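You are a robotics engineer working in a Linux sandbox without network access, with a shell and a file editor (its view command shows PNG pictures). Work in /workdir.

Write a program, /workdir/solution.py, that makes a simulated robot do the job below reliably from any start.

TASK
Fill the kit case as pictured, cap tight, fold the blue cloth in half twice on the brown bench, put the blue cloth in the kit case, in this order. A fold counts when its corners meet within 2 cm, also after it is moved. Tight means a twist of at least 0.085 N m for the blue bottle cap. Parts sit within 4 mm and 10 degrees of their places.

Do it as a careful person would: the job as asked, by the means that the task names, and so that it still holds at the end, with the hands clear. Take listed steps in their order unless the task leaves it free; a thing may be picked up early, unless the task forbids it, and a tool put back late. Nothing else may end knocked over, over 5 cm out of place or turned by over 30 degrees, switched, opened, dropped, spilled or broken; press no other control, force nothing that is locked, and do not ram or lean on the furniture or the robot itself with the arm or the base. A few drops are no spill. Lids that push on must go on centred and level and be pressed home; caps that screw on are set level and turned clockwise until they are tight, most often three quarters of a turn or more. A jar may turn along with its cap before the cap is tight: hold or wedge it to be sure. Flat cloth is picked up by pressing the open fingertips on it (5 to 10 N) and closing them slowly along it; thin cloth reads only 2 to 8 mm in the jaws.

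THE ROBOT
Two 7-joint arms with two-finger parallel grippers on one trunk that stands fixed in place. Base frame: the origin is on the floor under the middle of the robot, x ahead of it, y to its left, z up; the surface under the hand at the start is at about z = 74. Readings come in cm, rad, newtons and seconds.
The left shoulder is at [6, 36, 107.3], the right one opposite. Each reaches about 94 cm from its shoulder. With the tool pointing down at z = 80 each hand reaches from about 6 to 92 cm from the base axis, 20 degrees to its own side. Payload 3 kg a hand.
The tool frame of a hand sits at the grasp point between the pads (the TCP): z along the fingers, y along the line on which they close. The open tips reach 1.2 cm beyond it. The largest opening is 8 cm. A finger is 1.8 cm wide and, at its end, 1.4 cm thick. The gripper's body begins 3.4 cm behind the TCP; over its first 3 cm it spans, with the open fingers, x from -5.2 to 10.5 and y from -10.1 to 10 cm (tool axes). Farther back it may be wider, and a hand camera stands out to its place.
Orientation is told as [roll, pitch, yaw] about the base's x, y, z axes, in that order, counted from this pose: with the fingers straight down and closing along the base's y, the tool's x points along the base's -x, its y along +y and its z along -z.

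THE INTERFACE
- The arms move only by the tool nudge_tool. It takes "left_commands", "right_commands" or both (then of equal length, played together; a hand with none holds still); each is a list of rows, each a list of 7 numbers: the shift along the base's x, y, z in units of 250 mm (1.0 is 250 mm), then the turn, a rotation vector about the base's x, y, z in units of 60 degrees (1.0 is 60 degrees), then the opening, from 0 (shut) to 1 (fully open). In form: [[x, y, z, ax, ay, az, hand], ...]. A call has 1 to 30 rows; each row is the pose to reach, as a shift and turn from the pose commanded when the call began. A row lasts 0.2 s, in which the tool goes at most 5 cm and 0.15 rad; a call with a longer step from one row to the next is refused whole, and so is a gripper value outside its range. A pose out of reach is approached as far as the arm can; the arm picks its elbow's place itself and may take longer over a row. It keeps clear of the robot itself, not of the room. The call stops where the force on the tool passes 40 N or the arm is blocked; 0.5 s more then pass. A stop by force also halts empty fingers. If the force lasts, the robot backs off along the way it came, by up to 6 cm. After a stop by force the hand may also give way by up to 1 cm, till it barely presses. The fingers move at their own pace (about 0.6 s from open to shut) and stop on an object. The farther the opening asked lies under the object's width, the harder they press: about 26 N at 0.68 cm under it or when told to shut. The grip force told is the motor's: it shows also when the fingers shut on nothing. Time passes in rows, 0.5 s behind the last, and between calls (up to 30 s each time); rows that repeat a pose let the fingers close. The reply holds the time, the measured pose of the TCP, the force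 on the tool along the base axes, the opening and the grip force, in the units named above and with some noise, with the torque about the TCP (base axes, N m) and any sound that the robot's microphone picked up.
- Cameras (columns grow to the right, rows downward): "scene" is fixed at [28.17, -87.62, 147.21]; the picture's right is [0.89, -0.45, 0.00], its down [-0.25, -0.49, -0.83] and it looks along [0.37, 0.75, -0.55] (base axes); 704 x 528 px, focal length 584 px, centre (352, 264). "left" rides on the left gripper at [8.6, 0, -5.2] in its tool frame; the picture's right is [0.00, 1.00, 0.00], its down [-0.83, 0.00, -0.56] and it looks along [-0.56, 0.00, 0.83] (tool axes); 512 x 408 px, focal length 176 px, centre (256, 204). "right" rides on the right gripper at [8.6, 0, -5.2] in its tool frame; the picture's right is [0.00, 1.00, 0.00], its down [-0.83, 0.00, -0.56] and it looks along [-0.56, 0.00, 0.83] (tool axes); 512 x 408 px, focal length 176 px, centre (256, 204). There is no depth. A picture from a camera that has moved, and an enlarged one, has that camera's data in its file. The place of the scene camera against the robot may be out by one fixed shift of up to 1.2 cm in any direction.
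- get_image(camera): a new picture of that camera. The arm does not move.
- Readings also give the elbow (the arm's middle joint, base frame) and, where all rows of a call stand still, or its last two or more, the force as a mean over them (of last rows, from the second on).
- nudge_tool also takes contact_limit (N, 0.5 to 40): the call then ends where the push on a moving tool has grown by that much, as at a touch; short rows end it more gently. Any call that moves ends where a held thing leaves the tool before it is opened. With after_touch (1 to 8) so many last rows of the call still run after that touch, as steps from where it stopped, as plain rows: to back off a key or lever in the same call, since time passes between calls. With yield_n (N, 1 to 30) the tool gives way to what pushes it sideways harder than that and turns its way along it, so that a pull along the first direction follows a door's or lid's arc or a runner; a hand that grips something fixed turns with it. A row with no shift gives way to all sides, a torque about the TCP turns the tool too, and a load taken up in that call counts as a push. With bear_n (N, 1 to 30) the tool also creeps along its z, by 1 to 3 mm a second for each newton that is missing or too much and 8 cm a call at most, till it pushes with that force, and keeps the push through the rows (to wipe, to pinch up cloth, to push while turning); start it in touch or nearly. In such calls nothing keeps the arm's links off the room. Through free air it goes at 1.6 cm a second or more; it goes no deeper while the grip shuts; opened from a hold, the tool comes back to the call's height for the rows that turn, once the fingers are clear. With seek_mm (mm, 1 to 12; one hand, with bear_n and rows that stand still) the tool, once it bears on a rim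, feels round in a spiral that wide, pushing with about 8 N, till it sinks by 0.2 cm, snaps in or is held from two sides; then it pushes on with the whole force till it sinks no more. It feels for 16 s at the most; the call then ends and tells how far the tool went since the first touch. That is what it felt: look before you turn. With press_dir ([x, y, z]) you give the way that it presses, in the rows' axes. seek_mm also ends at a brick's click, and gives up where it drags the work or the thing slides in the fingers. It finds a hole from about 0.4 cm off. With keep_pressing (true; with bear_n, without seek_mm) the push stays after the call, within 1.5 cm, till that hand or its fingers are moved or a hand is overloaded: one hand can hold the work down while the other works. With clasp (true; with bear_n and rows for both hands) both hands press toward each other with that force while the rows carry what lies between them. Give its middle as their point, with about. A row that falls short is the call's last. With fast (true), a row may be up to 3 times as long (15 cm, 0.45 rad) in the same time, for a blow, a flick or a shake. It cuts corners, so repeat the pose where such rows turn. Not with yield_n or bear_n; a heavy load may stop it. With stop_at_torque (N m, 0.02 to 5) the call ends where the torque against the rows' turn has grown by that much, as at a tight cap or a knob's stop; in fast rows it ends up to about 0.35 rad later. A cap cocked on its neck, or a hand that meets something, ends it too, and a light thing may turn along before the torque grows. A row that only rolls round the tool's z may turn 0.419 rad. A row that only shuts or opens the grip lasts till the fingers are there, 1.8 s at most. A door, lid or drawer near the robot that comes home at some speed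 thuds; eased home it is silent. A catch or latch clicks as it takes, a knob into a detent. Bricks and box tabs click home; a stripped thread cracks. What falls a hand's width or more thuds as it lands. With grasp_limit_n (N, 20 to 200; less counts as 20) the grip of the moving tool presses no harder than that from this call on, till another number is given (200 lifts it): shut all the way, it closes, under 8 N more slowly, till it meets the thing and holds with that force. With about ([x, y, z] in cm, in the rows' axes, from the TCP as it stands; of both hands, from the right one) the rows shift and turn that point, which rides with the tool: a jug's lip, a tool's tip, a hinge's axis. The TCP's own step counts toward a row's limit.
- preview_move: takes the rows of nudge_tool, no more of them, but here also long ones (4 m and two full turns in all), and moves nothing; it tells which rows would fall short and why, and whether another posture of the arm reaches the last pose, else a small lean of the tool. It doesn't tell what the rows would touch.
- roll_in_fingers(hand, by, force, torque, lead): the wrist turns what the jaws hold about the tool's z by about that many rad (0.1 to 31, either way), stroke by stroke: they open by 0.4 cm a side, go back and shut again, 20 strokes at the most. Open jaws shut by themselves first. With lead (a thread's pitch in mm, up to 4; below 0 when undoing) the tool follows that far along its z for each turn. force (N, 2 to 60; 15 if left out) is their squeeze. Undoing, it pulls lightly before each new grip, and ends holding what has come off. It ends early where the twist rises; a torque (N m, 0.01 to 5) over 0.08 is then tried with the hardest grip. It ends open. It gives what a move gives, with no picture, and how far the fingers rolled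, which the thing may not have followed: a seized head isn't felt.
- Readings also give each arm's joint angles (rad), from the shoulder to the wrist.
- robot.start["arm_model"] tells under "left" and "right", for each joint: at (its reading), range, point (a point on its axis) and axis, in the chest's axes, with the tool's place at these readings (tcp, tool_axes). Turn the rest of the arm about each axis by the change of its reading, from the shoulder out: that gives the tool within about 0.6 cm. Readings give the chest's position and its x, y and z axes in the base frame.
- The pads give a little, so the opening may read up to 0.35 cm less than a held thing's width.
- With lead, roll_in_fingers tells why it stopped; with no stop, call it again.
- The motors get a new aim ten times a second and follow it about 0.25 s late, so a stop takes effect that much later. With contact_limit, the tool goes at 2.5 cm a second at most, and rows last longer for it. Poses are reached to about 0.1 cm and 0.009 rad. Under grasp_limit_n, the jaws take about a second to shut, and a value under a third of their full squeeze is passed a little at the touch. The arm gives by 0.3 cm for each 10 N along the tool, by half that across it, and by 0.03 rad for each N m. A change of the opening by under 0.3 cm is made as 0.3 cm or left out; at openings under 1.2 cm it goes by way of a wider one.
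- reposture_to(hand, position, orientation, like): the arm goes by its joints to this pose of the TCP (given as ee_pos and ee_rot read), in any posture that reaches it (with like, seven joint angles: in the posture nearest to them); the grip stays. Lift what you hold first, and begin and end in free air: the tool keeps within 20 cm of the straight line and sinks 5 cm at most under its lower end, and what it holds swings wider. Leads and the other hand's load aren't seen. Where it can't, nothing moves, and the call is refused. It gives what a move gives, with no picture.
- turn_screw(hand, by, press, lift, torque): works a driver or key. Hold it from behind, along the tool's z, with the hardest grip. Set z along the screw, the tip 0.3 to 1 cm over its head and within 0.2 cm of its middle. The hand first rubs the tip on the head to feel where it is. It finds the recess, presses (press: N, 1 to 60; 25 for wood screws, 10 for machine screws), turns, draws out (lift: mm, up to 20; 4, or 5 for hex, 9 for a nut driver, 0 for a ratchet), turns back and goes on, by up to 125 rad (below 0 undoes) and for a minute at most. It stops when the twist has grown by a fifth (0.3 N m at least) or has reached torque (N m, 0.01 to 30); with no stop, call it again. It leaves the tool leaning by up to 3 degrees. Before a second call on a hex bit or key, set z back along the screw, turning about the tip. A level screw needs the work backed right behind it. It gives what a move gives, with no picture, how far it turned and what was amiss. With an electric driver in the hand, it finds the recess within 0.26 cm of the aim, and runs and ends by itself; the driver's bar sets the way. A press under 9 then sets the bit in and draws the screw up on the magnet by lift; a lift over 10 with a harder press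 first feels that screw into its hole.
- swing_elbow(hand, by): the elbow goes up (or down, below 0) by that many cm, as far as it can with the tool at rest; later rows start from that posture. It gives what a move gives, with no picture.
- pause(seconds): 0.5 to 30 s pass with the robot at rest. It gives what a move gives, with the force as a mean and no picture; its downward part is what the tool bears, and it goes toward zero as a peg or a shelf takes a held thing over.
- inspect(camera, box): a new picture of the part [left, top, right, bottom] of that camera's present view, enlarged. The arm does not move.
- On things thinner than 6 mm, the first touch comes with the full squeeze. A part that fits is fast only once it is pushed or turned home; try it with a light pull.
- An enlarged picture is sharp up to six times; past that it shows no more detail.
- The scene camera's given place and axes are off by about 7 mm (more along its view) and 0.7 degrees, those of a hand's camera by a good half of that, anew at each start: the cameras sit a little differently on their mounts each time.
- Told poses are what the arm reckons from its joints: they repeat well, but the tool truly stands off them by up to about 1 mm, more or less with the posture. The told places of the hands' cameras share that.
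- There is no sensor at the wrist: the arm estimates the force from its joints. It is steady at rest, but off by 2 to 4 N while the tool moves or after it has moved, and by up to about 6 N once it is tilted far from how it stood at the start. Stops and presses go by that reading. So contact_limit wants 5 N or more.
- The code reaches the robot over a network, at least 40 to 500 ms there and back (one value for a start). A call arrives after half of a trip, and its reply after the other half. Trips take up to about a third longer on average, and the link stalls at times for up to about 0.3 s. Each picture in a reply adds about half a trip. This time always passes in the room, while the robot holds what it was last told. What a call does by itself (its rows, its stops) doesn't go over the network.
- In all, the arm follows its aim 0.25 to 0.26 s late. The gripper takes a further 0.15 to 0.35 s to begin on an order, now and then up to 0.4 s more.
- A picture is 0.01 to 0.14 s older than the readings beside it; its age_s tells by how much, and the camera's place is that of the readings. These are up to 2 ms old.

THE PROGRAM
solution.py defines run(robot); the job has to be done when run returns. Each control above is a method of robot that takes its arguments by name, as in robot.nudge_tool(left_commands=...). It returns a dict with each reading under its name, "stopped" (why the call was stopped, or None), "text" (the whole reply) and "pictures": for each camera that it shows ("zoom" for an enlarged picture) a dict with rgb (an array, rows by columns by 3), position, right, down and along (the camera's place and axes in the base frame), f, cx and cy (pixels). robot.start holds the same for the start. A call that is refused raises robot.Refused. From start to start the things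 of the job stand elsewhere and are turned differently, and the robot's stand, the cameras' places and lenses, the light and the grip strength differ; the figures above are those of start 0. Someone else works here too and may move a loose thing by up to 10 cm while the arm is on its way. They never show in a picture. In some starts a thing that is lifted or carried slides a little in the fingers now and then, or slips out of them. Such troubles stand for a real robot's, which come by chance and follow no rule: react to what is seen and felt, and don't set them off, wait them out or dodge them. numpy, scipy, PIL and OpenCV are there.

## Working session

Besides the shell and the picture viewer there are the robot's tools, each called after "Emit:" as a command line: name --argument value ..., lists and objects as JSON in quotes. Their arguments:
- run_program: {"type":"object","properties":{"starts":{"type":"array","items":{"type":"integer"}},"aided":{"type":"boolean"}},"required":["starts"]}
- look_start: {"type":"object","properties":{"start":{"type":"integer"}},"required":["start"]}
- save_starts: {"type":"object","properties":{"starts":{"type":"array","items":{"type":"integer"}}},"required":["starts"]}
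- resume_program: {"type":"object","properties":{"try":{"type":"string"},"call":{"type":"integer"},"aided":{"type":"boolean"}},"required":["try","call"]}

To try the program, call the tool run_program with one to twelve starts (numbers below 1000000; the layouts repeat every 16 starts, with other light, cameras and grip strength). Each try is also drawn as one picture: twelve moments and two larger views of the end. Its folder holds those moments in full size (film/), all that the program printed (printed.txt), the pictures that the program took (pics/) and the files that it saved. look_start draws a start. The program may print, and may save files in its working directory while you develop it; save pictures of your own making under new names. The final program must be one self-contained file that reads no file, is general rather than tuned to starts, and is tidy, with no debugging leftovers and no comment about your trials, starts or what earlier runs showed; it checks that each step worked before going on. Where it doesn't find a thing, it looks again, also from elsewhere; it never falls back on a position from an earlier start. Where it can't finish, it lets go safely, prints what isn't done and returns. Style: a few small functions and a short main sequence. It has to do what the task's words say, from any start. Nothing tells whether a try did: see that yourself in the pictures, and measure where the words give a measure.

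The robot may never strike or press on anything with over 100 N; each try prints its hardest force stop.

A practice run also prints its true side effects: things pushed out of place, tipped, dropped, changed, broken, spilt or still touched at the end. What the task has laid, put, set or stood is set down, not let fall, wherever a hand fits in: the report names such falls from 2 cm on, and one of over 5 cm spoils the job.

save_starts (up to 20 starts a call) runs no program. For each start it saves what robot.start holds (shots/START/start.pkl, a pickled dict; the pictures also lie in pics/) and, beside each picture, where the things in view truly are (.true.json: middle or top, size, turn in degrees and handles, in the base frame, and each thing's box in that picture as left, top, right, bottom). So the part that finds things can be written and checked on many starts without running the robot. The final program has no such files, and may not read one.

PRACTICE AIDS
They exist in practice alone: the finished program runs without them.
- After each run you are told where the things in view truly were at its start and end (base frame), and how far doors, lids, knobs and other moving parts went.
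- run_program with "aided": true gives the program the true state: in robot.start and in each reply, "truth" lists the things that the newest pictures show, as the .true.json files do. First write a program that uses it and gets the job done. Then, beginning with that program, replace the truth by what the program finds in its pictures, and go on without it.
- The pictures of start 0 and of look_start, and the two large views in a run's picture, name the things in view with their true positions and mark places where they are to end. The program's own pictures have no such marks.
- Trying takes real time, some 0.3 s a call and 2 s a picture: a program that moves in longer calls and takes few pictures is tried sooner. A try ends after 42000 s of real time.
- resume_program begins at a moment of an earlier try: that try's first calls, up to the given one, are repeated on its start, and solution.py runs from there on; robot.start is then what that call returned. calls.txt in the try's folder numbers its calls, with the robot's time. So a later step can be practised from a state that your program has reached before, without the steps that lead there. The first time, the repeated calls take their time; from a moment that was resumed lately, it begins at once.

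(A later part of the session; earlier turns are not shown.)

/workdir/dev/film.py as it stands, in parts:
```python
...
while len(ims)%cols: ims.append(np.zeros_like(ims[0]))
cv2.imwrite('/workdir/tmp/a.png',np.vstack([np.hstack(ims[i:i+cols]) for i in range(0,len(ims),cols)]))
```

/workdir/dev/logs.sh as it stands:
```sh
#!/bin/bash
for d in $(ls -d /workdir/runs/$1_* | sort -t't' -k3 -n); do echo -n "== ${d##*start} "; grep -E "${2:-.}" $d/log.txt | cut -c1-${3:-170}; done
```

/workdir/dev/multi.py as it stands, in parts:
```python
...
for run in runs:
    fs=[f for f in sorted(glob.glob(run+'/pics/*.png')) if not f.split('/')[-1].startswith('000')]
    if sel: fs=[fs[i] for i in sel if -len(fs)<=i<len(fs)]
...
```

Emit:
run_program --starts '[0,16,32,48,64,80,96,112,128,144,160,176]' --aided true

```text
start 0: the program ran to its end; ended at 90 s after 37 calls; force stops 0; side effects: none; picture: runs/027_start0/film.png
truly, at the start (base frame, cm): silver dip bottle middle [71.6, 45.4, 77.6], turned 162.0 degrees; red polish pot middle [42.6, 40.7, 76.1], turned 57.0 degrees; round brush middle [70.7, 36.8, 79.2], turned 89.0 degrees; blue bottle cap middle [42.3, 31.1, 74.8], turned 29.0 degrees; white pot lid middle [52.6, 33.1, 74.5], turned 79.0 degrees; blue cloth middle [51.8, 6.5, 74.0], its own corners [[35.5, 21.6, 74.1], [36.8, -8.7, 74.1], [67.1, -8.0, 74.1], [65.9, 22.2, 74.1]], 100% lying open; brown bench top [64.0, 8.0, 74.0], turned -90.0 degrees; kit case top [46.0, -22.0, 74.4], turned -90.0 degrees; brush block middle [70.7, 36.8, 75.2], turned -91.0 degrees; kit case middle [49.0, -22.0, 75.5], turned -90.0 degrees
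truly, at the end (base frame, cm): blue bottle cap middle [42.3, 31.1, 74.8], turned 29.0 degrees; white pot lid middle [52.6, 33.1, 74.5], turned 79.0 degrees; blue cloth middle [46.7, -23.6, 75.1], its own corners [[53.8, -15.8, 74.5], [54.0, -16.1, 74.6], [53.2, -16.7, 74.9], [46.3, -21.0, 74.5]], 26% lying open; brown bench top [64.0, 8.0, 74.0], turned -90.0 degrees; kit case top [46.0, -22.0, 74.4], turned -90.0 degrees; kit case middle [49.0, -22.0, 75.5], turned -90.0 degrees; care kit leaflet middle [84.4, -3.9, 87.3], turned -85.0 degrees

start 16: the program ran to its end; ended at 84 s after 37 calls; force stops 0; side effects: none; picture: runs/027_start16/film.png
truly, at the start (base frame, cm): silver dip bottle middle [71.6, 45.4, 77.6], turned 162.0 degrees; red polish pot middle [42.6, 40.7, 76.1], turned 57.0 degrees; round brush middle [70.7, 36.8, 79.2], turned 89.0 degrees; blue bottle cap middle [42.3, 31.1, 74.8], turned 29.0 degrees; white pot lid middle [52.6, 33.1, 74.5], turned 79.0 degrees; blue cloth middle [51.8, 6.5, 74.0], its own corners [[35.5, 21.6, 74.1], [36.8, -8.7, 74.1], [67.1, -8.0, 74.1], [65.9, 22.2, 74.1]], 100% lying open; brown bench top [64.0, 8.0, 74.0], turned -90.0 degrees; kit case top [46.0, -22.0, 74.4], turned -90.0 degrees; care kit leaflet middle [84.4, -3.9, 87.3], turned -85.0 degrees; kit case middle [49.0, -22.0, 75.5], turned -90.0 degrees; brush block middle [70.7, 36.8, 75.2], turned -91.0 degrees
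truly, at the end (base frame, cm): silver dip bottle middle [71.6, 45.4, 77.6], turned 162.0 degrees; red polish pot middle [42.6, 40.7, 76.1], turned 57.0 degrees; round brush middle [70.7, 36.8, 79.2], turned 89.0 degrees; blue bottle cap middle [42.3, 31.1, 74.8], turned 29.0 degrees; white pot lid middle [52.6, 33.1, 74.5], turned 79.0 degrees; blue cloth middle [46.3, -23.7, 75.0], its own corners [[54.3, -17.6, 74.5], [53.1, -15.8, 74.5], [52.9, -16.5, 74.6], [52.6, -17.2, 74.4]], 26% lying open; brown bench top [64.0, 8.0, 74.0], turned -90.0 degrees; kit case top [46.0, -22.0, 74.4], turned -90.0 degrees; kit case middle [49.0, -22.0, 75.5], turned -90.0 degrees; care kit leaflet middle [84.4, -3.9, 87.3], turned -85.0 degrees

start 32: the program ran to its end; ended at 93 s after 37 calls; force stops 0; side effects: none; picture: runs/027_start32/film.png
truly, at the start (base frame, cm): silver dip bottle middle [71.6, 45.4, 77.6], turned 162.0 degrees; red polish pot middle [42.6, 40.7, 76.1], turned 57.0 degrees; round brush middle [70.7, 36.8, 79.2], turned 89.0 degrees; blue bottle cap middle [42.3, 31.1, 74.8], turned 29.0 degrees; white pot lid middle [52.6, 33.1, 74.5], turned 79.0 degrees; blue cloth middle [51.8, 6.5, 74.0], its own corners [[35.5, 21.6, 74.1], [36.8, -8.7, 74.1], [67.1, -8.0, 74.1], [65.9, 22.2, 74.1]], 100% lying open; brown bench top [64.0, 8.0, 74.0], turned -90.0 degrees; kit case top [46.0, -22.0, 74.4], turned -90.0 degrees; brush block middle [70.7, 36.8, 75.2], turned -91.0 degrees; kit case middle [49.0, -22.0, 75.5], turned -90.0 degrees
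truly, at the end (base frame, cm): silver dip bottle middle [71.6, 45.4, 77.6], turned 162.0 degrees; red polish pot middle [42.6, 40.7, 76.1], turned 57.0 degrees; round brush middle [70.7, 36.8, 79.2], turned 89.0 degrees; blue bottle cap middle [42.3, 31.1, 74.8], turned 29.0 degrees; white pot lid middle [52.6, 33.1, 74.5], turned 79.0 degrees; blue cloth middle [47.1, -24.5, 75.6], its own corners [[39.4, -17.5, 74.5], [38.6, -19.0, 74.5], [39.8, -16.7, 74.9], [44.4, -25.5, 74.5]], 23% lying open; brown bench top [64.0, 8.0, 74.0], turned -90.0 degrees; kit case top [46.0, -22.0, 74.4], turned -90.0 degrees; kit case middle [49.0, -22.0, 75.5], turned -90.0 degrees; care kit leaflet middle [84.4, -3.9, 87.3], turned -85.0 degrees; brush block middle [70.7, 36.8, 75.2], turned -91.0 degrees

start 48: the program ran to its end; ended at 94 s after 37 calls; force stops 0; side effects: none; picture: runs/027_start48/film.png
truly, at the start (base frame, cm): silver dip bottle middle [71.6, 45.4, 77.6], turned 162.0 degrees; red polish pot middle [42.6, 40.7, 76.1], turned 57.0 degrees; round brush middle [70.7, 36.8, 79.2], turned 89.0 degrees; blue bottle cap middle [42.3, 31.1, 74.8], turned 29.0 degrees; white pot lid middle [52.6, 33.1, 74.5], turned 79.0 degrees; blue cloth middle [51.8, 6.5, 74.0], its own corners [[35.5, 21.6, 74.1], [36.8, -8.7, 74.1], [67.1, -8.0, 74.1], [65.9, 22.2, 74.1]], 100% lying open; brown bench top [64.0, 8.0, 74.0], turned -90.0 degrees; kit case top [46.0, -22.0, 74.4], turned -90.0 degrees; care kit leaflet middle [84.4, -3.9, 87.3], turned -85.0 degrees; brush block middle [70.7, 36.8, 75.2], turned -91.0 degrees; kit case middle [49.0, -22.0, 75.5], turned -90.0 degrees
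truly, at the end (base frame, cm): silver dip bottle middle [71.6, 45.4, 77.6], turned 162.0 degrees; red polish pot middle [42.6, 40.7, 76.1], turned 57.0 degrees; round brush middle [70.7, 36.8, 79.2], turned 89.0 degrees; blue bottle cap middle [42.3, 31.1, 74.8], turned 29.0 degrees; white pot lid middle [52.6, 33.1, 74.5], turned 79.0 degrees; blue cloth middle [46.7, -24.2, 75.2], its own corners [[38.8, -16.6, 74.5], [38.7, -16.3, 74.5], [39.8, -16.2, 74.6], [47.8, -19.2, 74.5]], 25% lying open; brown bench top [64.0, 8.0, 74.0], turned -90.0 degrees; kit case top [46.0, -22.0, 74.4], turned -90.0 degrees; kit case middle [49.0, -22.0, 75.5], turned -90.0 degrees; brush block middle [70.7, 36.8, 75.2], turned -91.0 degrees; care kit leaflet middle [84.4, -3.9, 87.3], turned -85.0 degrees

start 64: the program ran to its end; ended at 87 s after 37 calls; force stops 0; side effects: none; picture: runs/027_start64/film.png
truly, at the start (base frame, cm): silver dip bottle middle [71.6, 45.4, 77.6], turned 162.0 degrees; red polish pot middle [42.6, 40.7, 76.1], turned 57.0 degrees; round brush middle [70.7, 36.8, 79.2], turned 89.0 degrees; blue bottle cap middle [42.3, 31.1, 74.8], turned 29.0 degrees; white pot lid middle [52.6, 33.1, 74.5], turned 79.0 degrees; blue cloth middle [51.8, 6.5, 74.0], its own corners [[35.5, 21.6, 74.1], [36.8, -8.7, 74.1], [67.1, -8.0, 74.1], [65.9, 22.2, 74.1]], 100% lying open; brown bench top [64.0, 8.0, 74.0], turned -90.0 degrees; kit case top [46.0, -22.0, 74.4], turned -90.0 degrees; kit case middle [49.0, -22.0, 75.5], turned -90.0 degrees; care kit leaflet middle [84.4, -3.9, 87.3], turned -85.0 degrees; brush block middle [70.7, 36.8, 75.2], turned -91.0 degrees
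truly, at the end (base frame, cm): red polish pot middle [42.6, 40.7, 76.1], turned 57.0 degrees; blue bottle cap middle [42.3, 31.1, 74.8], turned 29.0 degrees; white pot lid middle [52.6, 33.1, 74.5], turned 79.0 degrees; blue cloth middle [47.3, -24.0, 75.5], its own corners [[39.9, -17.0, 74.5], [40.2, -15.4, 74.5], [41.0, -15.1, 74.7], [46.8, -21.1, 74.5]], 25% lying open; brown bench top [64.0, 8.0, 74.0], turned -90.0 degrees; kit case top [46.0, -22.0, 74.4], turned -90.0 degrees; kit case middle [49.0, -22.0, 75.5], turned -90.0 degrees; care kit leaflet middle [84.4, -3.9, 87.3], turned -85.0 degrees

start 80: the program ran to its end; ended at 95 s after 37 calls; force stops 0; side effects: none; picture: runs/027_start80/film.png
truly, at the start (base frame, cm): silver dip bottle middle [71.6, 45.4, 77.6], turned 162.0 degrees; red polish pot middle [42.6, 40.7, 76.1], turned 57.0 degrees; round brush middle [70.7, 36.8, 79.2], turned 89.0 degrees; blue bottle cap middle [42.3, 31.1, 74.8], turned 29.0 degrees; white pot lid middle [52.6, 33.1, 74.5], turned 79.0 degrees; blue cloth middle [51.8, 6.5, 74.0], its own corners [[35.5, 21.6, 74.1], [36.8, -8.7, 74.1], [67.1, -8.0, 74.1], [65.9, 22.2, 74.1]], 100% lying open; brown bench top [64.0, 8.0, 74.0], turned -90.0 degrees; kit case top [46.0, -22.0, 74.4], turned -90.0 degrees; brush block middle [70.7, 36.8, 75.2], turned -91.0 degrees; care kit leaflet middle [84.4, -3.9, 87.3], turned -85.0 degrees; kit case middle [49.0, -22.0, 75.5], turned -90.0 degrees
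truly, at the end (base frame, cm): silver dip bottle middle [71.6, 45.4, 77.6], turned 162.0 degrees; round brush middle [70.7, 36.8, 79.2], turned 89.0 degrees; blue bottle cap middle [42.3, 31.1, 74.8], turned 29.0 degrees; white pot lid middle [52.6, 33.1, 74.5], turned 79.0 degrees; blue cloth middle [46.2, -22.8, 75.3], its own corners [[38.4, -17.4, 75.6], [38.7, -16.2, 74.5], [39.8, -15.2, 76.1], [50.3, -19.0, 74.5]], 25% lying open; brown bench top [64.0, 8.0, 74.0], turned -90.0 degrees; kit case top [46.0, -22.0, 74.4], turned -90.0 degrees; kit case middle [49.0, -22.0, 75.5], turned -90.0 degrees; care kit leaflet middle [84.4, -3.9, 87.3], turned -85.0 degrees

start 96: the program ran to its end; ended at 87 s after 37 calls; force stops 0; side effects: none; picture: runs/027_start96/film.png
truly, at the start (base frame, cm): silver dip bottle middle [71.6, 45.4, 77.6], turned 162.0 degrees; red polish pot middle [42.6, 40.7, 76.1], turned 57.0 degrees; round brush middle [70.7, 36.9, 79.2], turned 89.0 degrees; blue bottle cap middle [42.3, 31.1, 74.8], turned 29.0 degrees; white pot lid middle [52.5, 33.1, 74.5], turned 79.0 degrees; blue cloth middle [51.8, 6.5, 74.0], its own corners [[35.5, 21.6, 74.1], [36.8, -8.7, 74.1], [67.1, -8.0, 74.1], [65.9, 22.3, 74.1]], 100% lying open; brown bench top [64.0, 8.0, 74.0], turned -90.0 degrees; kit case top [46.0, -22.0, 74.4], turned -90.0 degrees; kit case middle [49.0, -22.0, 75.5], turned -90.0 degrees; brush block middle [70.7, 36.9, 75.2], turned -91.0 degrees; care kit leaflet middle [84.4, -3.9, 87.3], turned -85.0 degrees
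truly, at the end (base frame, cm): silver dip bottle middle [71.6, 45.4, 77.6], turned 162.0 degrees; red polish pot middle [42.6, 40.7, 76.1], turned 57.0 degrees; round brush middle [70.7, 36.9, 79.2], turned 89.0 degrees; blue bottle cap middle [42.3, 31.1, 74.8], turned 29.0 degrees; white pot lid middle [52.5, 33.1, 74.5], turned 79.0 degrees; blue cloth middle [46.0, -24.2, 75.3], its own corners [[52.1, -16.5, 74.5], [51.6, -17.6, 74.6], [53.6, -17.9, 75.9], [51.5, -31.3, 74.6]], 25% lying open; brown bench top [64.0, 8.0, 74.0], turned -90.0 degrees; kit case top [46.0, -22.0, 74.4], turned -90.0 degrees; kit case middle [49.0, -22.0, 75.5], turned -90.0 degrees; care kit leaflet middle [84.4, -3.9, 87.3], turned -85.0 degrees; brush block middle [70.7, 36.9, 75.2], turned -91.0 degrees

start 112: the program ran to its end; ended at 92 s after 37 calls; force stops 0; side effects: none; picture: runs/027_start112/film.png
truly, at the start (base frame, cm): silver dip bottle middle [71.6, 45.4, 77.6], turned 162.0 degrees; red polish pot middle [42.6, 40.7, 76.1], turned 57.0 degrees; round brush middle [70.7, 36.8, 79.2], turned 89.0 degrees; blue bottle cap middle [42.3, 31.1, 74.8], turned 29.0 degrees; white pot lid middle [52.6, 33.1, 74.5], turned 79.0 degrees; blue cloth middle [51.8, 6.5, 74.0], its own corners [[35.5, 21.6, 74.1], [36.8, -8.7, 74.1], [67.1, -8.0, 74.1], [65.9, 22.2, 74.1]], 100% lying open; brown bench top [64.0, 8.0, 74.0], turned -90.0 degrees; kit case top [46.0, -22.0, 74.4], turned -90.0 degrees; kit case middle [49.0, -22.0, 75.5], turned -90.0 degrees; brush block middle [70.7, 36.8, 75.2], turned -91.0 degrees
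truly, at the end (base frame, cm): red polish pot middle [42.6, 40.7, 76.1], turned 57.0 degrees; round brush middle [70.7, 36.8, 79.2], turned 89.0 degrees; blue bottle cap middle [42.3, 31.1, 74.8], turned 29.0 degrees; white pot lid middle [52.6, 33.1, 74.5], turned 79.0 degrees; blue cloth middle [47.5, -24.5, 75.5], its own corners [[52.3, -16.4, 75.4], [51.5, -19.3, 74.9], [55.8, -17.4, 75.3], [43.0, -21.9, 74.5]], 25% lying open; brown bench top [64.0, 8.0, 74.0], turned -90.0 degrees; kit case top [46.0, -22.0, 74.4], turned -90.0 degrees; kit case middle [49.0, -22.0, 75.5], turned -90.0 degrees; care kit leaflet middle [84.4, -3.9, 87.3], turned -85.0 degrees; brush block middle [70.7, 36.8, 75.2], turned -91.0 degrees

start 128: the program ran to its end; ended at 103 s after 37 calls; force stops 0; side effects: none; picture: runs/027_start128/film.png
truly, at the start (base frame, cm): silver dip bottle middle [71.6, 45.4, 77.6], turned 162.0 degrees; red polish pot middle [42.6, 40.7, 76.1], turned 57.0 degrees; round brush middle [70.7, 36.9, 79.2], turned 89.0 degrees; blue bottle cap middle [42.3, 31.1, 74.8], turned 29.0 degrees; white pot lid middle [52.5, 33.1, 74.5], turned 79.0 degrees; blue cloth middle [51.8, 6.5, 74.0], its own corners [[35.5, 21.6, 74.1], [36.8, -8.7, 74.1], [67.1, -8.0, 74.1], [65.9, 22.3, 74.1]], 100% lying open; brown bench top [64.0, 8.0, 74.0], turned -90.0 degrees; kit case top [46.0, -22.0, 74.4], turned -90.0 degrees; care kit leaflet middle [84.4, -3.9, 87.3], turned -85.0 degrees; kit case middle [49.0, -22.0, 75.5], turned -90.0 degrees
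truly, at the end (base frame, cm): blue bottle cap middle [42.3, 31.1, 74.8], turned 29.0 degrees; white pot lid middle [52.5, 33.1, 74.5], turned 79.0 degrees; blue cloth middle [46.8, -24.8, 75.7], its own corners [[39.5, -17.0, 74.5], [39.1, -18.0, 74.5], [40.1, -17.8, 74.7], [41.8, -25.1, 74.5]], 21% lying open; brown bench top [64.0, 8.0, 74.0], turned -90.0 degrees; kit case top [46.0, -22.0, 74.4], turned -90.0 degrees; kit case middle [49.0, -22.0, 75.5], turned -90.0 degrees; care kit leaflet middle [84.4, -3.9, 87.3], turned -85.0 degrees

start 144: the program ran to its end; ended at 85 s after 37 calls; force stops 0; side effects: none; picture: runs/027_start144/film.png
truly, at the start (base frame, cm): silver dip bottle middle [71.6, 45.4, 77.6], turned 162.0 degrees; red polish pot middle [42.6, 40.7, 76.1], turned 57.0 degrees; round brush middle [70.7, 36.8, 79.2], turned 89.0 degrees; blue bottle cap middle [42.3, 31.1, 74.8], turned 29.0 degrees; white pot lid middle [52.6, 33.1, 74.5], turned 79.0 degrees; blue cloth middle [51.8, 6.5, 74.0], its own corners [[35.5, 21.6, 74.1], [36.8, -8.7, 74.1], [67.1, -8.0, 74.1], [65.9, 22.2, 74.1]], 100% lying open; brown bench top [64.0, 8.0, 74.0], turned -90.0 degrees; kit case top [46.0, -22.0, 74.4], turned -90.0 degrees; care kit leaflet middle [84.4, -3.9, 87.3], turned -85.0 degrees; kit case middle [49.0, -22.0, 75.5], turned -90.0 degrees; brush block middle [70.7, 36.8, 75.2], turned -91.0 degrees
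truly, at the end (base frame, cm): red polish pot middle [42.6, 40.7, 76.1], turned 57.0 degrees; round brush middle [70.7, 36.8, 79.2], turned 89.0 degrees; blue bottle cap middle [42.3, 31.1, 74.8], turned 29.0 degrees; white pot lid middle [52.6, 33.1, 74.5], turned 79.0 degrees; blue cloth middle [47.5, -24.6, 75.6], its own corners [[48.3, -23.1, 75.6], [38.7, -17.8, 74.5], [43.4, -15.1, 77.6], [55.1, -21.3, 77.2]], 24% lying open; brown bench top [64.0, 8.0, 74.0], turned -90.0 degrees; kit case top [46.0, -22.0, 74.4], turned -90.0 degrees; kit case middle [49.0, -22.0, 75.5], turned -90.0 degrees; care kit leaflet middle [84.4, -3.9, 87.3], turned -85.0 degrees; brush block middle [70.7, 36.8, 75.2], turned -91.0 degrees

start 160: the program ran to its end; ended at 94 s after 37 calls; force stops 0; side effects: none; picture: runs/027_start160/film.png
truly, at the start (base frame, cm): silver dip bottle middle [71.6, 45.4, 77.6], turned 162.0 degrees; red polish pot middle [42.6, 40.7, 76.1], turned 57.0 degrees; round brush middle [70.7, 36.8, 79.2], turned 89.0 degrees; blue bottle cap middle [42.3, 31.1, 74.8], turned 29.0 degrees; white pot lid middle [52.6, 33.1, 74.5], turned 79.0 degrees; blue cloth middle [51.8, 6.5, 74.0], its own corners [[35.5, 21.6, 74.1], [36.8, -8.7, 74.1], [67.1, -8.0, 74.1], [65.9, 22.2, 74.1]], 100% lying open; brown bench top [64.0, 8.0, 74.0], turned -90.0 degrees; kit case top [46.0, -22.0, 74.4], turned -90.0 degrees; brush block middle [70.7, 36.8, 75.2], turned -91.0 degrees; kit case middle [49.0, -22.0, 75.5], turned -90.0 degrees; care kit leaflet middle [84.4, -3.9, 87.3], turned -85.0 degrees
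truly, at the end (base frame, cm): silver dip bottle middle [71.6, 45.4, 77.6], turned 162.0 degrees; red polish pot middle [42.6, 40.7, 76.1], turned 57.0 degrees; round brush middle [70.7, 36.8, 79.2], turned 89.0 degrees; blue bottle cap middle [42.3, 31.1, 74.8], turned 29.0 degrees; white pot lid middle [52.6, 33.1, 74.5], turned 79.0 degrees; blue cloth middle [46.8, -23.9, 75.4], its own corners [[38.9, -16.1, 74.5], [38.8, -16.0, 74.5], [39.7, -16.1, 74.7], [44.9, -24.0, 74.6]], 24% lying open; brown bench top [64.0, 8.0, 74.0], turned -90.0 degrees; kit case top [46.0, -22.0, 74.4], turned -90.0 degrees; kit case middle [49.0, -22.0, 75.5], turned -90.0 degrees; care kit leaflet middle [84.4, -3.9, 87.3], turned -85.0 degrees; brush block middle [70.7, 36.8, 75.2], turned -91.0 degrees

start 176: the program ran to its end; ended at 92 s after 37 calls; force stops 0; side effects: none; picture: runs/027_start176/film.png
truly, at the start (base frame, cm): silver dip bottle middle [71.6, 45.4, 77.6], turned 162.0 degrees; red polish pot middle [42.6, 40.7, 76.1], turned 57.0 degrees; round brush middle [70.7, 36.8, 79.2], turned 89.0 degrees; blue bottle cap middle [42.3, 31.1, 74.8], turned 29.0 degrees; white pot lid middle [52.6, 33.1, 74.5], turned 79.0 degrees; blue cloth middle [51.8, 6.5, 74.0], its own corners [[35.5, 21.6, 74.1], [36.8, -8.7, 74.1], [67.1, -8.0, 74.1], [65.9, 22.2, 74.1]], 100% lying open; brown bench top [64.0, 8.0, 74.0], turned -90.0 degrees; kit case top [46.0, -22.0, 74.4], turned -90.0 degrees; kit case middle [49.0, -22.0, 75.5], turned -90.0 degrees; care kit leaflet middle [84.4, -3.9, 87.3], turned -85.0 degrees; brush block middle [70.7, 36.8, 75.2], turned -91.0 degrees
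truly, at the end (base frame, cm): silver dip bottle middle [71.6, 45.4, 77.6], turned 162.0 degrees; round brush middle [70.7, 36.8, 79.2], turned 89.0 degrees; blue bottle cap middle [42.3, 31.1, 74.8], turned 29.0 degrees; white pot lid middle [52.6, 33.1, 74.5], turned 79.0 degrees; blue cloth middle [45.1, -23.2, 75.4], its own corners [[41.9, -28.4, 74.7], [38.6, -17.4, 74.6], [39.5, -15.4, 74.5], [38.6, -16.8, 74.5]], 25% lying open; brown bench top [64.0, 8.0, 74.0], turned -90.0 degrees; kit case top [46.0, -22.0, 74.4], turned -90.0 degrees; kit case middle [49.0, -22.0, 75.5], turned -90.0 degrees; care kit leaflet middle [84.4, -3.9, 87.3], turned -85.0 degrees; brush block middle [70.7, 36.8, 75.2], turned -91.0 degrees
```

```bash
cd /workdir; dev/logs.sh 027 "variant|f1err|fold2|case|pat|STOP|SHORT" 200; cat > dev/grid.py <<'EOF'
import glob,cv2,sys,numpy as np
rows=[]; sel=eval(sys.argv[2]); W=int(sys.argv[3]) if len(sys.argv)>3 else 720//len(sel)
runs=sorted(glob.glob(f'/workdir/runs/{sys.argv[1]}_*'),key=lambda r:int(r.split('start')[-1].split('_')[0]))
for r in runs:
    fs=sorted(glob.glob(r+'/pics/*.png')); ims=[]
    for f in [fs[max(-len(fs),min(i,len(fs)-1))] for i in sel]:
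        im=cv2.resize(cv2.imread(f),(W,W*3//4),interpolation=cv2.INTER_AREA); cv2.putText(im,r.split('start')[-1]+':'+f.split('/')[-1][:3],(3,14),0,.45,(0,255,255),1); ims.append(im)
    rows.append(np.hstack(ims))
n=max(1,1440//rows[0].shape[1])
while len(rows)%n: rows.append(rows[0]*0)
m=len(rows)//n
cv2.imwrite('/workdir/tmp/a.png',np.hstack([np.vstack(rows[i*m:i*m+m]) for i in range(n)]))
EOF
python3 dev/grid.py 027 [-7,-5,-3,-1]
```

```text
== 0 variant ((4.5, 3.5), ('end', 5, 7, 12, 1.5))
f1err [-3.4 -0.1] [-3.4  0.7] [75.1 74.7] 76.0
fold2 x  1.0  0.5 -0.7  y -0.1  0.0 -1.0  z 0.0 0.4 2.0 top 2.9 0.26 SP 2.8
  pat x  1.1  0.7 -0.6  y -0.1  0.0 -0.7  z 0.0 0.2 0.9 top 2.9 0.26 SP 2.0
case  x  7.1  7.0  6.8  y  5.0  4.7  4.1  z 0.0 0.3 1.8 top 3.6 0.25 SP 8.7
  pat x  7.5  7.7  6.9  y  5.2  4.9  4.3  z 0.0 0.1 0.4 top 2.5 0.26 SP 9.1
== 16 variant ((4.5, 3.5), ('end', 6.5, 7, 12, 1.5))
f1err [ 1.4 -1.5] [-0.7  0. ] [75.  75.6] 75.8
fold2 x  1.6  0.0 -0.3  y -1.2  0.1 -1.0  z 0.0 0.3 1.3 top 3.5 0.26 SP 2.3
  pat x  1.6  0.2 -0.3  y -1.1  0.2 -0.9  z 0.0 0.2 0.8 top 3.5 0.26 SP 2.1
case  x  1.7  0.2  0.3  y -0.4  1.3  0.6  z 0.1 0.1 0.5 top 3.4 0.26 SP 2.3
  pat x  1.7  0.5  0.3  y -0.4  1.4  0.7  z 0.1 0.1 0.2 top 3.4 0.26 SP 2.2
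== 32 variant ((4.5, 3.5), ('free', 5, 7, 12, 1.5))
f1err [ 1.1 -0.8] [-1.  -0.1] [74.9 75.6] 75.8
fold2 x  1.3 -0.6 -0.6  y -0.5  0.5 -0.6  z 0.1 0.4 1.8 top 3.5 0.26 SP 2.6
  pat x  1.4 -0.2 -0.5  y -0.5  0.5 -0.5  z 0.1 0.2 0.7 top 3.5 0.26 SP 2.0
case  x -5.0 -5.8 -4.7  y  8.0  6.5  8.7  z 0.0 0.0 0.9 top 5.9 0.23 SP 9.9
  pat x -5.0 -5.8 -4.6  y  8.0  6.5  8.8  z 0.0 0.0 0.4 top 5.9 0.23 SP 9.9
== 48 variant ((4.5, 3.5), ('free', 6.5, 7, 12, 1.5))
f1err [ 1.  -0.9] [-0.4  0.3] [74.7 75.6] 75.7
fold2 x  1.2  0.2 -0.3  y -0.5 -0.1 -1.1  z 0.1 0.4 2.2 top 3.0 0.25 SP 2.6
  pat x  1.3  0.6 -0.2  y -0.5 -0.1 -0.9  z 0.0 0.4 1.0 top 3.0 0.26 SP 1.8
case  x -8.8 -8.9 -7.8  y  2.6  2.9  2.7  z -0.5 -0.5 -0.4 top 3.3 0.24 SP 9.4
  pat x -9.0 -9.1 -8.0  y  2.6  2.9  3.0  z 0.0 0.0 0.1 top 3.3 0.25 SP 9.6
== 64 variant ((4.5, 3.5), ('free', 5, 7, 25, 3.8))
f1err [ 0.5 -0.8] [-1.2  0. ] [74.8 75.6] 75.9
fold2 x  0.9 -0.4 -0.3  y -0.6  0.0 -0.8  z 0.0 0.4 1.6 top 3.1 0.26 SP 2.0
  pat x  1.0 -0.1 -0.2  y -0.6  0.0 -0.6  z 0.0 0.2 0.7 top 3.1 0.26 SP 1.4
case  x -6.8 -6.5 -5.7  y  4.2  5.5  6.0  z 0.0 0.1 0.8 top 5.6 0.25 SP 8.5
  pat x -6.9 -6.6 -5.8  y  4.1  5.7  6.0  z 0.0 0.0 0.2 top 5.6 0.25 SP 8.7
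== 80 variant ((4.5, 3.5), ('free', 5, 4.5, 0, 1))
f1err [-4.2 -1.4] [-1.  0.] [74.2 75.6] 76.0
fold2 x -3.5  0.1 -0.3  y -0.9 -0.6 -1.3  z 0.1 0.3 1.7 top 3.3 0.25 SP 3.6
  pat x -3.4  0.3 -0.2  y -0.8 -0.7 -1.2  z 0.2 0.0 0.5 top 3.3 0.25 SP 3.7
case  x -11.7 -11.6 -10.6  y  1.7  3.6  3.1  z 1.4 0.0 2.6 top 4.1 0.24 SP 12.1
  pat x -11.9 -11.6 -10.5  y  1.6  2.8  3.8  z 1.1 0.0 1.6 top 4.2 0.25 SP 12.1
== 96 variant ((4.5, 2.2), ('end', 5, 7, 12, 1.5))
f1err [0.7 0.1] [-0.2  1.2] [75.2 75.6] 75.8
fold2 x  1.0 -0.4 -1.0  y  0.2 -1.2 -1.0  z 0.8 0.4 2.2 top 3.4 0.26 SP 2.7
  pat x  1.2 -1.0 -0.5  y  0.2 -1.0 -1.2  z 0.7 0.2 1.0 top 3.3 0.26 SP 2.6
case  x -1.7 -1.4  1.7  y 14.8 13.4 13.4  z 0.0 0.1 1.5 top 3.8 0.25 SP 14.9
  pat x  0.6  0.1  2.1  y 14.8 13.7 13.4  z -0.1 0.0 1.3 top 3.7 0.25 SP 14.8
== 112 variant ((4.5, 2.2), ('end', 6.5, 7, 12, 1.5))
f1err [-4.3 -0.3] [-3.3  0.2] [74.2 74.5] 75.8
fold2 x -5.6 -3.5 -0.8  y -0.4 -2.8 -1.9  z 0.1 1.0 4.2 top 4.3 0.25 SP 6.5
  pat x -5.6 -3.5  0.0  y -0.3 -2.9 -0.7  z 0.1 0.5 1.3 top 3.1 0.25 SP 5.7
case  x  8.1  8.4 12.8  y  5.7  2.6  4.3  z 1.3 1.4 0.9 top 5.5 0.24 SP 13.5
  pat x  9.3  8.5 12.8  y  5.5  2.6  4.5  z 0.9 0.4 0.8 top 5.4 0.25 SP 13.6
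== 128 variant ((4.5, 2.2), ('free', 5, 7, 12, 1.5))
f1err [-3.8 -0.7] [-3.9 -0.2] [74.3 74.5] 76.0
fold2 x  1.0  0.4 -0.5  y -0.8 -0.2 -0.9  z 1.5 1.2 1.7 top 3.1 0.27 SP 2.0
  pat x  2.1  0.6 -0.2  y -0.9 -0.2 -1.0  z 0.0 0.1 0.8 top 3.1 0.27 SP 2.4
case  x -2.3 -2.6 -1.7  y  8.1  7.0  7.2  z 0.0 0.0 0.2 top 6.4 0.21 SP 8.4
  pat x -2.3 -2.7 -1.7  y  8.1  7.1  7.3  z 0.0 0.0 0.2 top 6.3 0.21 SP 8.4
== 144 variant ((4.5, 2.2), ('free', 6.5, 7, 12, 1.5))
f1err [-4.1 -0.8] [-3.5 -0.2] [74.2 74.6] 75.7
fold2 x -4.0 -1.3 -0.6  y -0.2 -0.9 -2.4  z 0.1 0.9 3.4 top 3.5 0.26 SP 5.2
  pat x -4.1 -1.3 -0.1  y -0.2 -1.0 -1.8  z 0.0 0.2 1.7 top 3.0 0.26 SP 4.6
case  x -6.8 -16.7 -11.5  y -2.0  3.6  5.4  z -1.4 -2.7 -0.5 top 5.2 0.23 SP 17.3
  pat x -6.8 -16.4 -11.7  y -1.8  3.5  6.2  z -1.6 -2.7 0.4 top 4.3 0.24 SP 17.0
== 160 variant ((4.5, 2.2), ('free', 5, 7, 25, 3.8))
f1err [ 0.2 -0.3] [-0.7  0.9] [75.6 75.6] 75.9
fold2 x  1.4  0.0 -0.4  y -0.3  0.0 -0.9  z 0.2 0.3 1.6 top 3.0 0.27 SP 2.4
  pat x  1.4  0.2 -0.4  y -0.3  0.0 -0.7  z 0.0 0.1 0.9 top 3.0 0.27 SP 2.1
case  x -6.1 -6.0 -5.2  y  7.8  8.0  7.8  z 0.0 0.0 0.1 top 3.7 0.24 SP 10.0
  pat x -6.0 -6.1 -5.2  y  7.9  8.0  7.9  z -0.1 -0.1 0.1 top 3.8 0.24 SP 10.1
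== 176 variant ((4.5, 2.2), ('free', 5, 4.5, 0, 1))
f1err [-4.2 -0.6] [-3.6  0. ] [74.3 74.6] 76.0
fold2 x -4.7 -2.5 -0.1  y -0.4 -1.0 -2.7  z 0.1 0.3 3.1 top 3.2 0.25 SP 6.0
  pat x -4.8 -2.5  0.2  y -0.4 -1.6 -2.1  z 0.1 0.1 1.3 top 3.0 0.25 SP 5.4
case  x  3.9  0.7  1.4  y -11.4 -1.2  0.1  z 0.2 0.8 0.1 top 4.7 0.25 SP 12.1
  pat x  3.3  0.0  0.9  y -11.6 -0.6  1.4  z 0.2 0.1 0.0 top 4.6 0.25 SP 13.2
```

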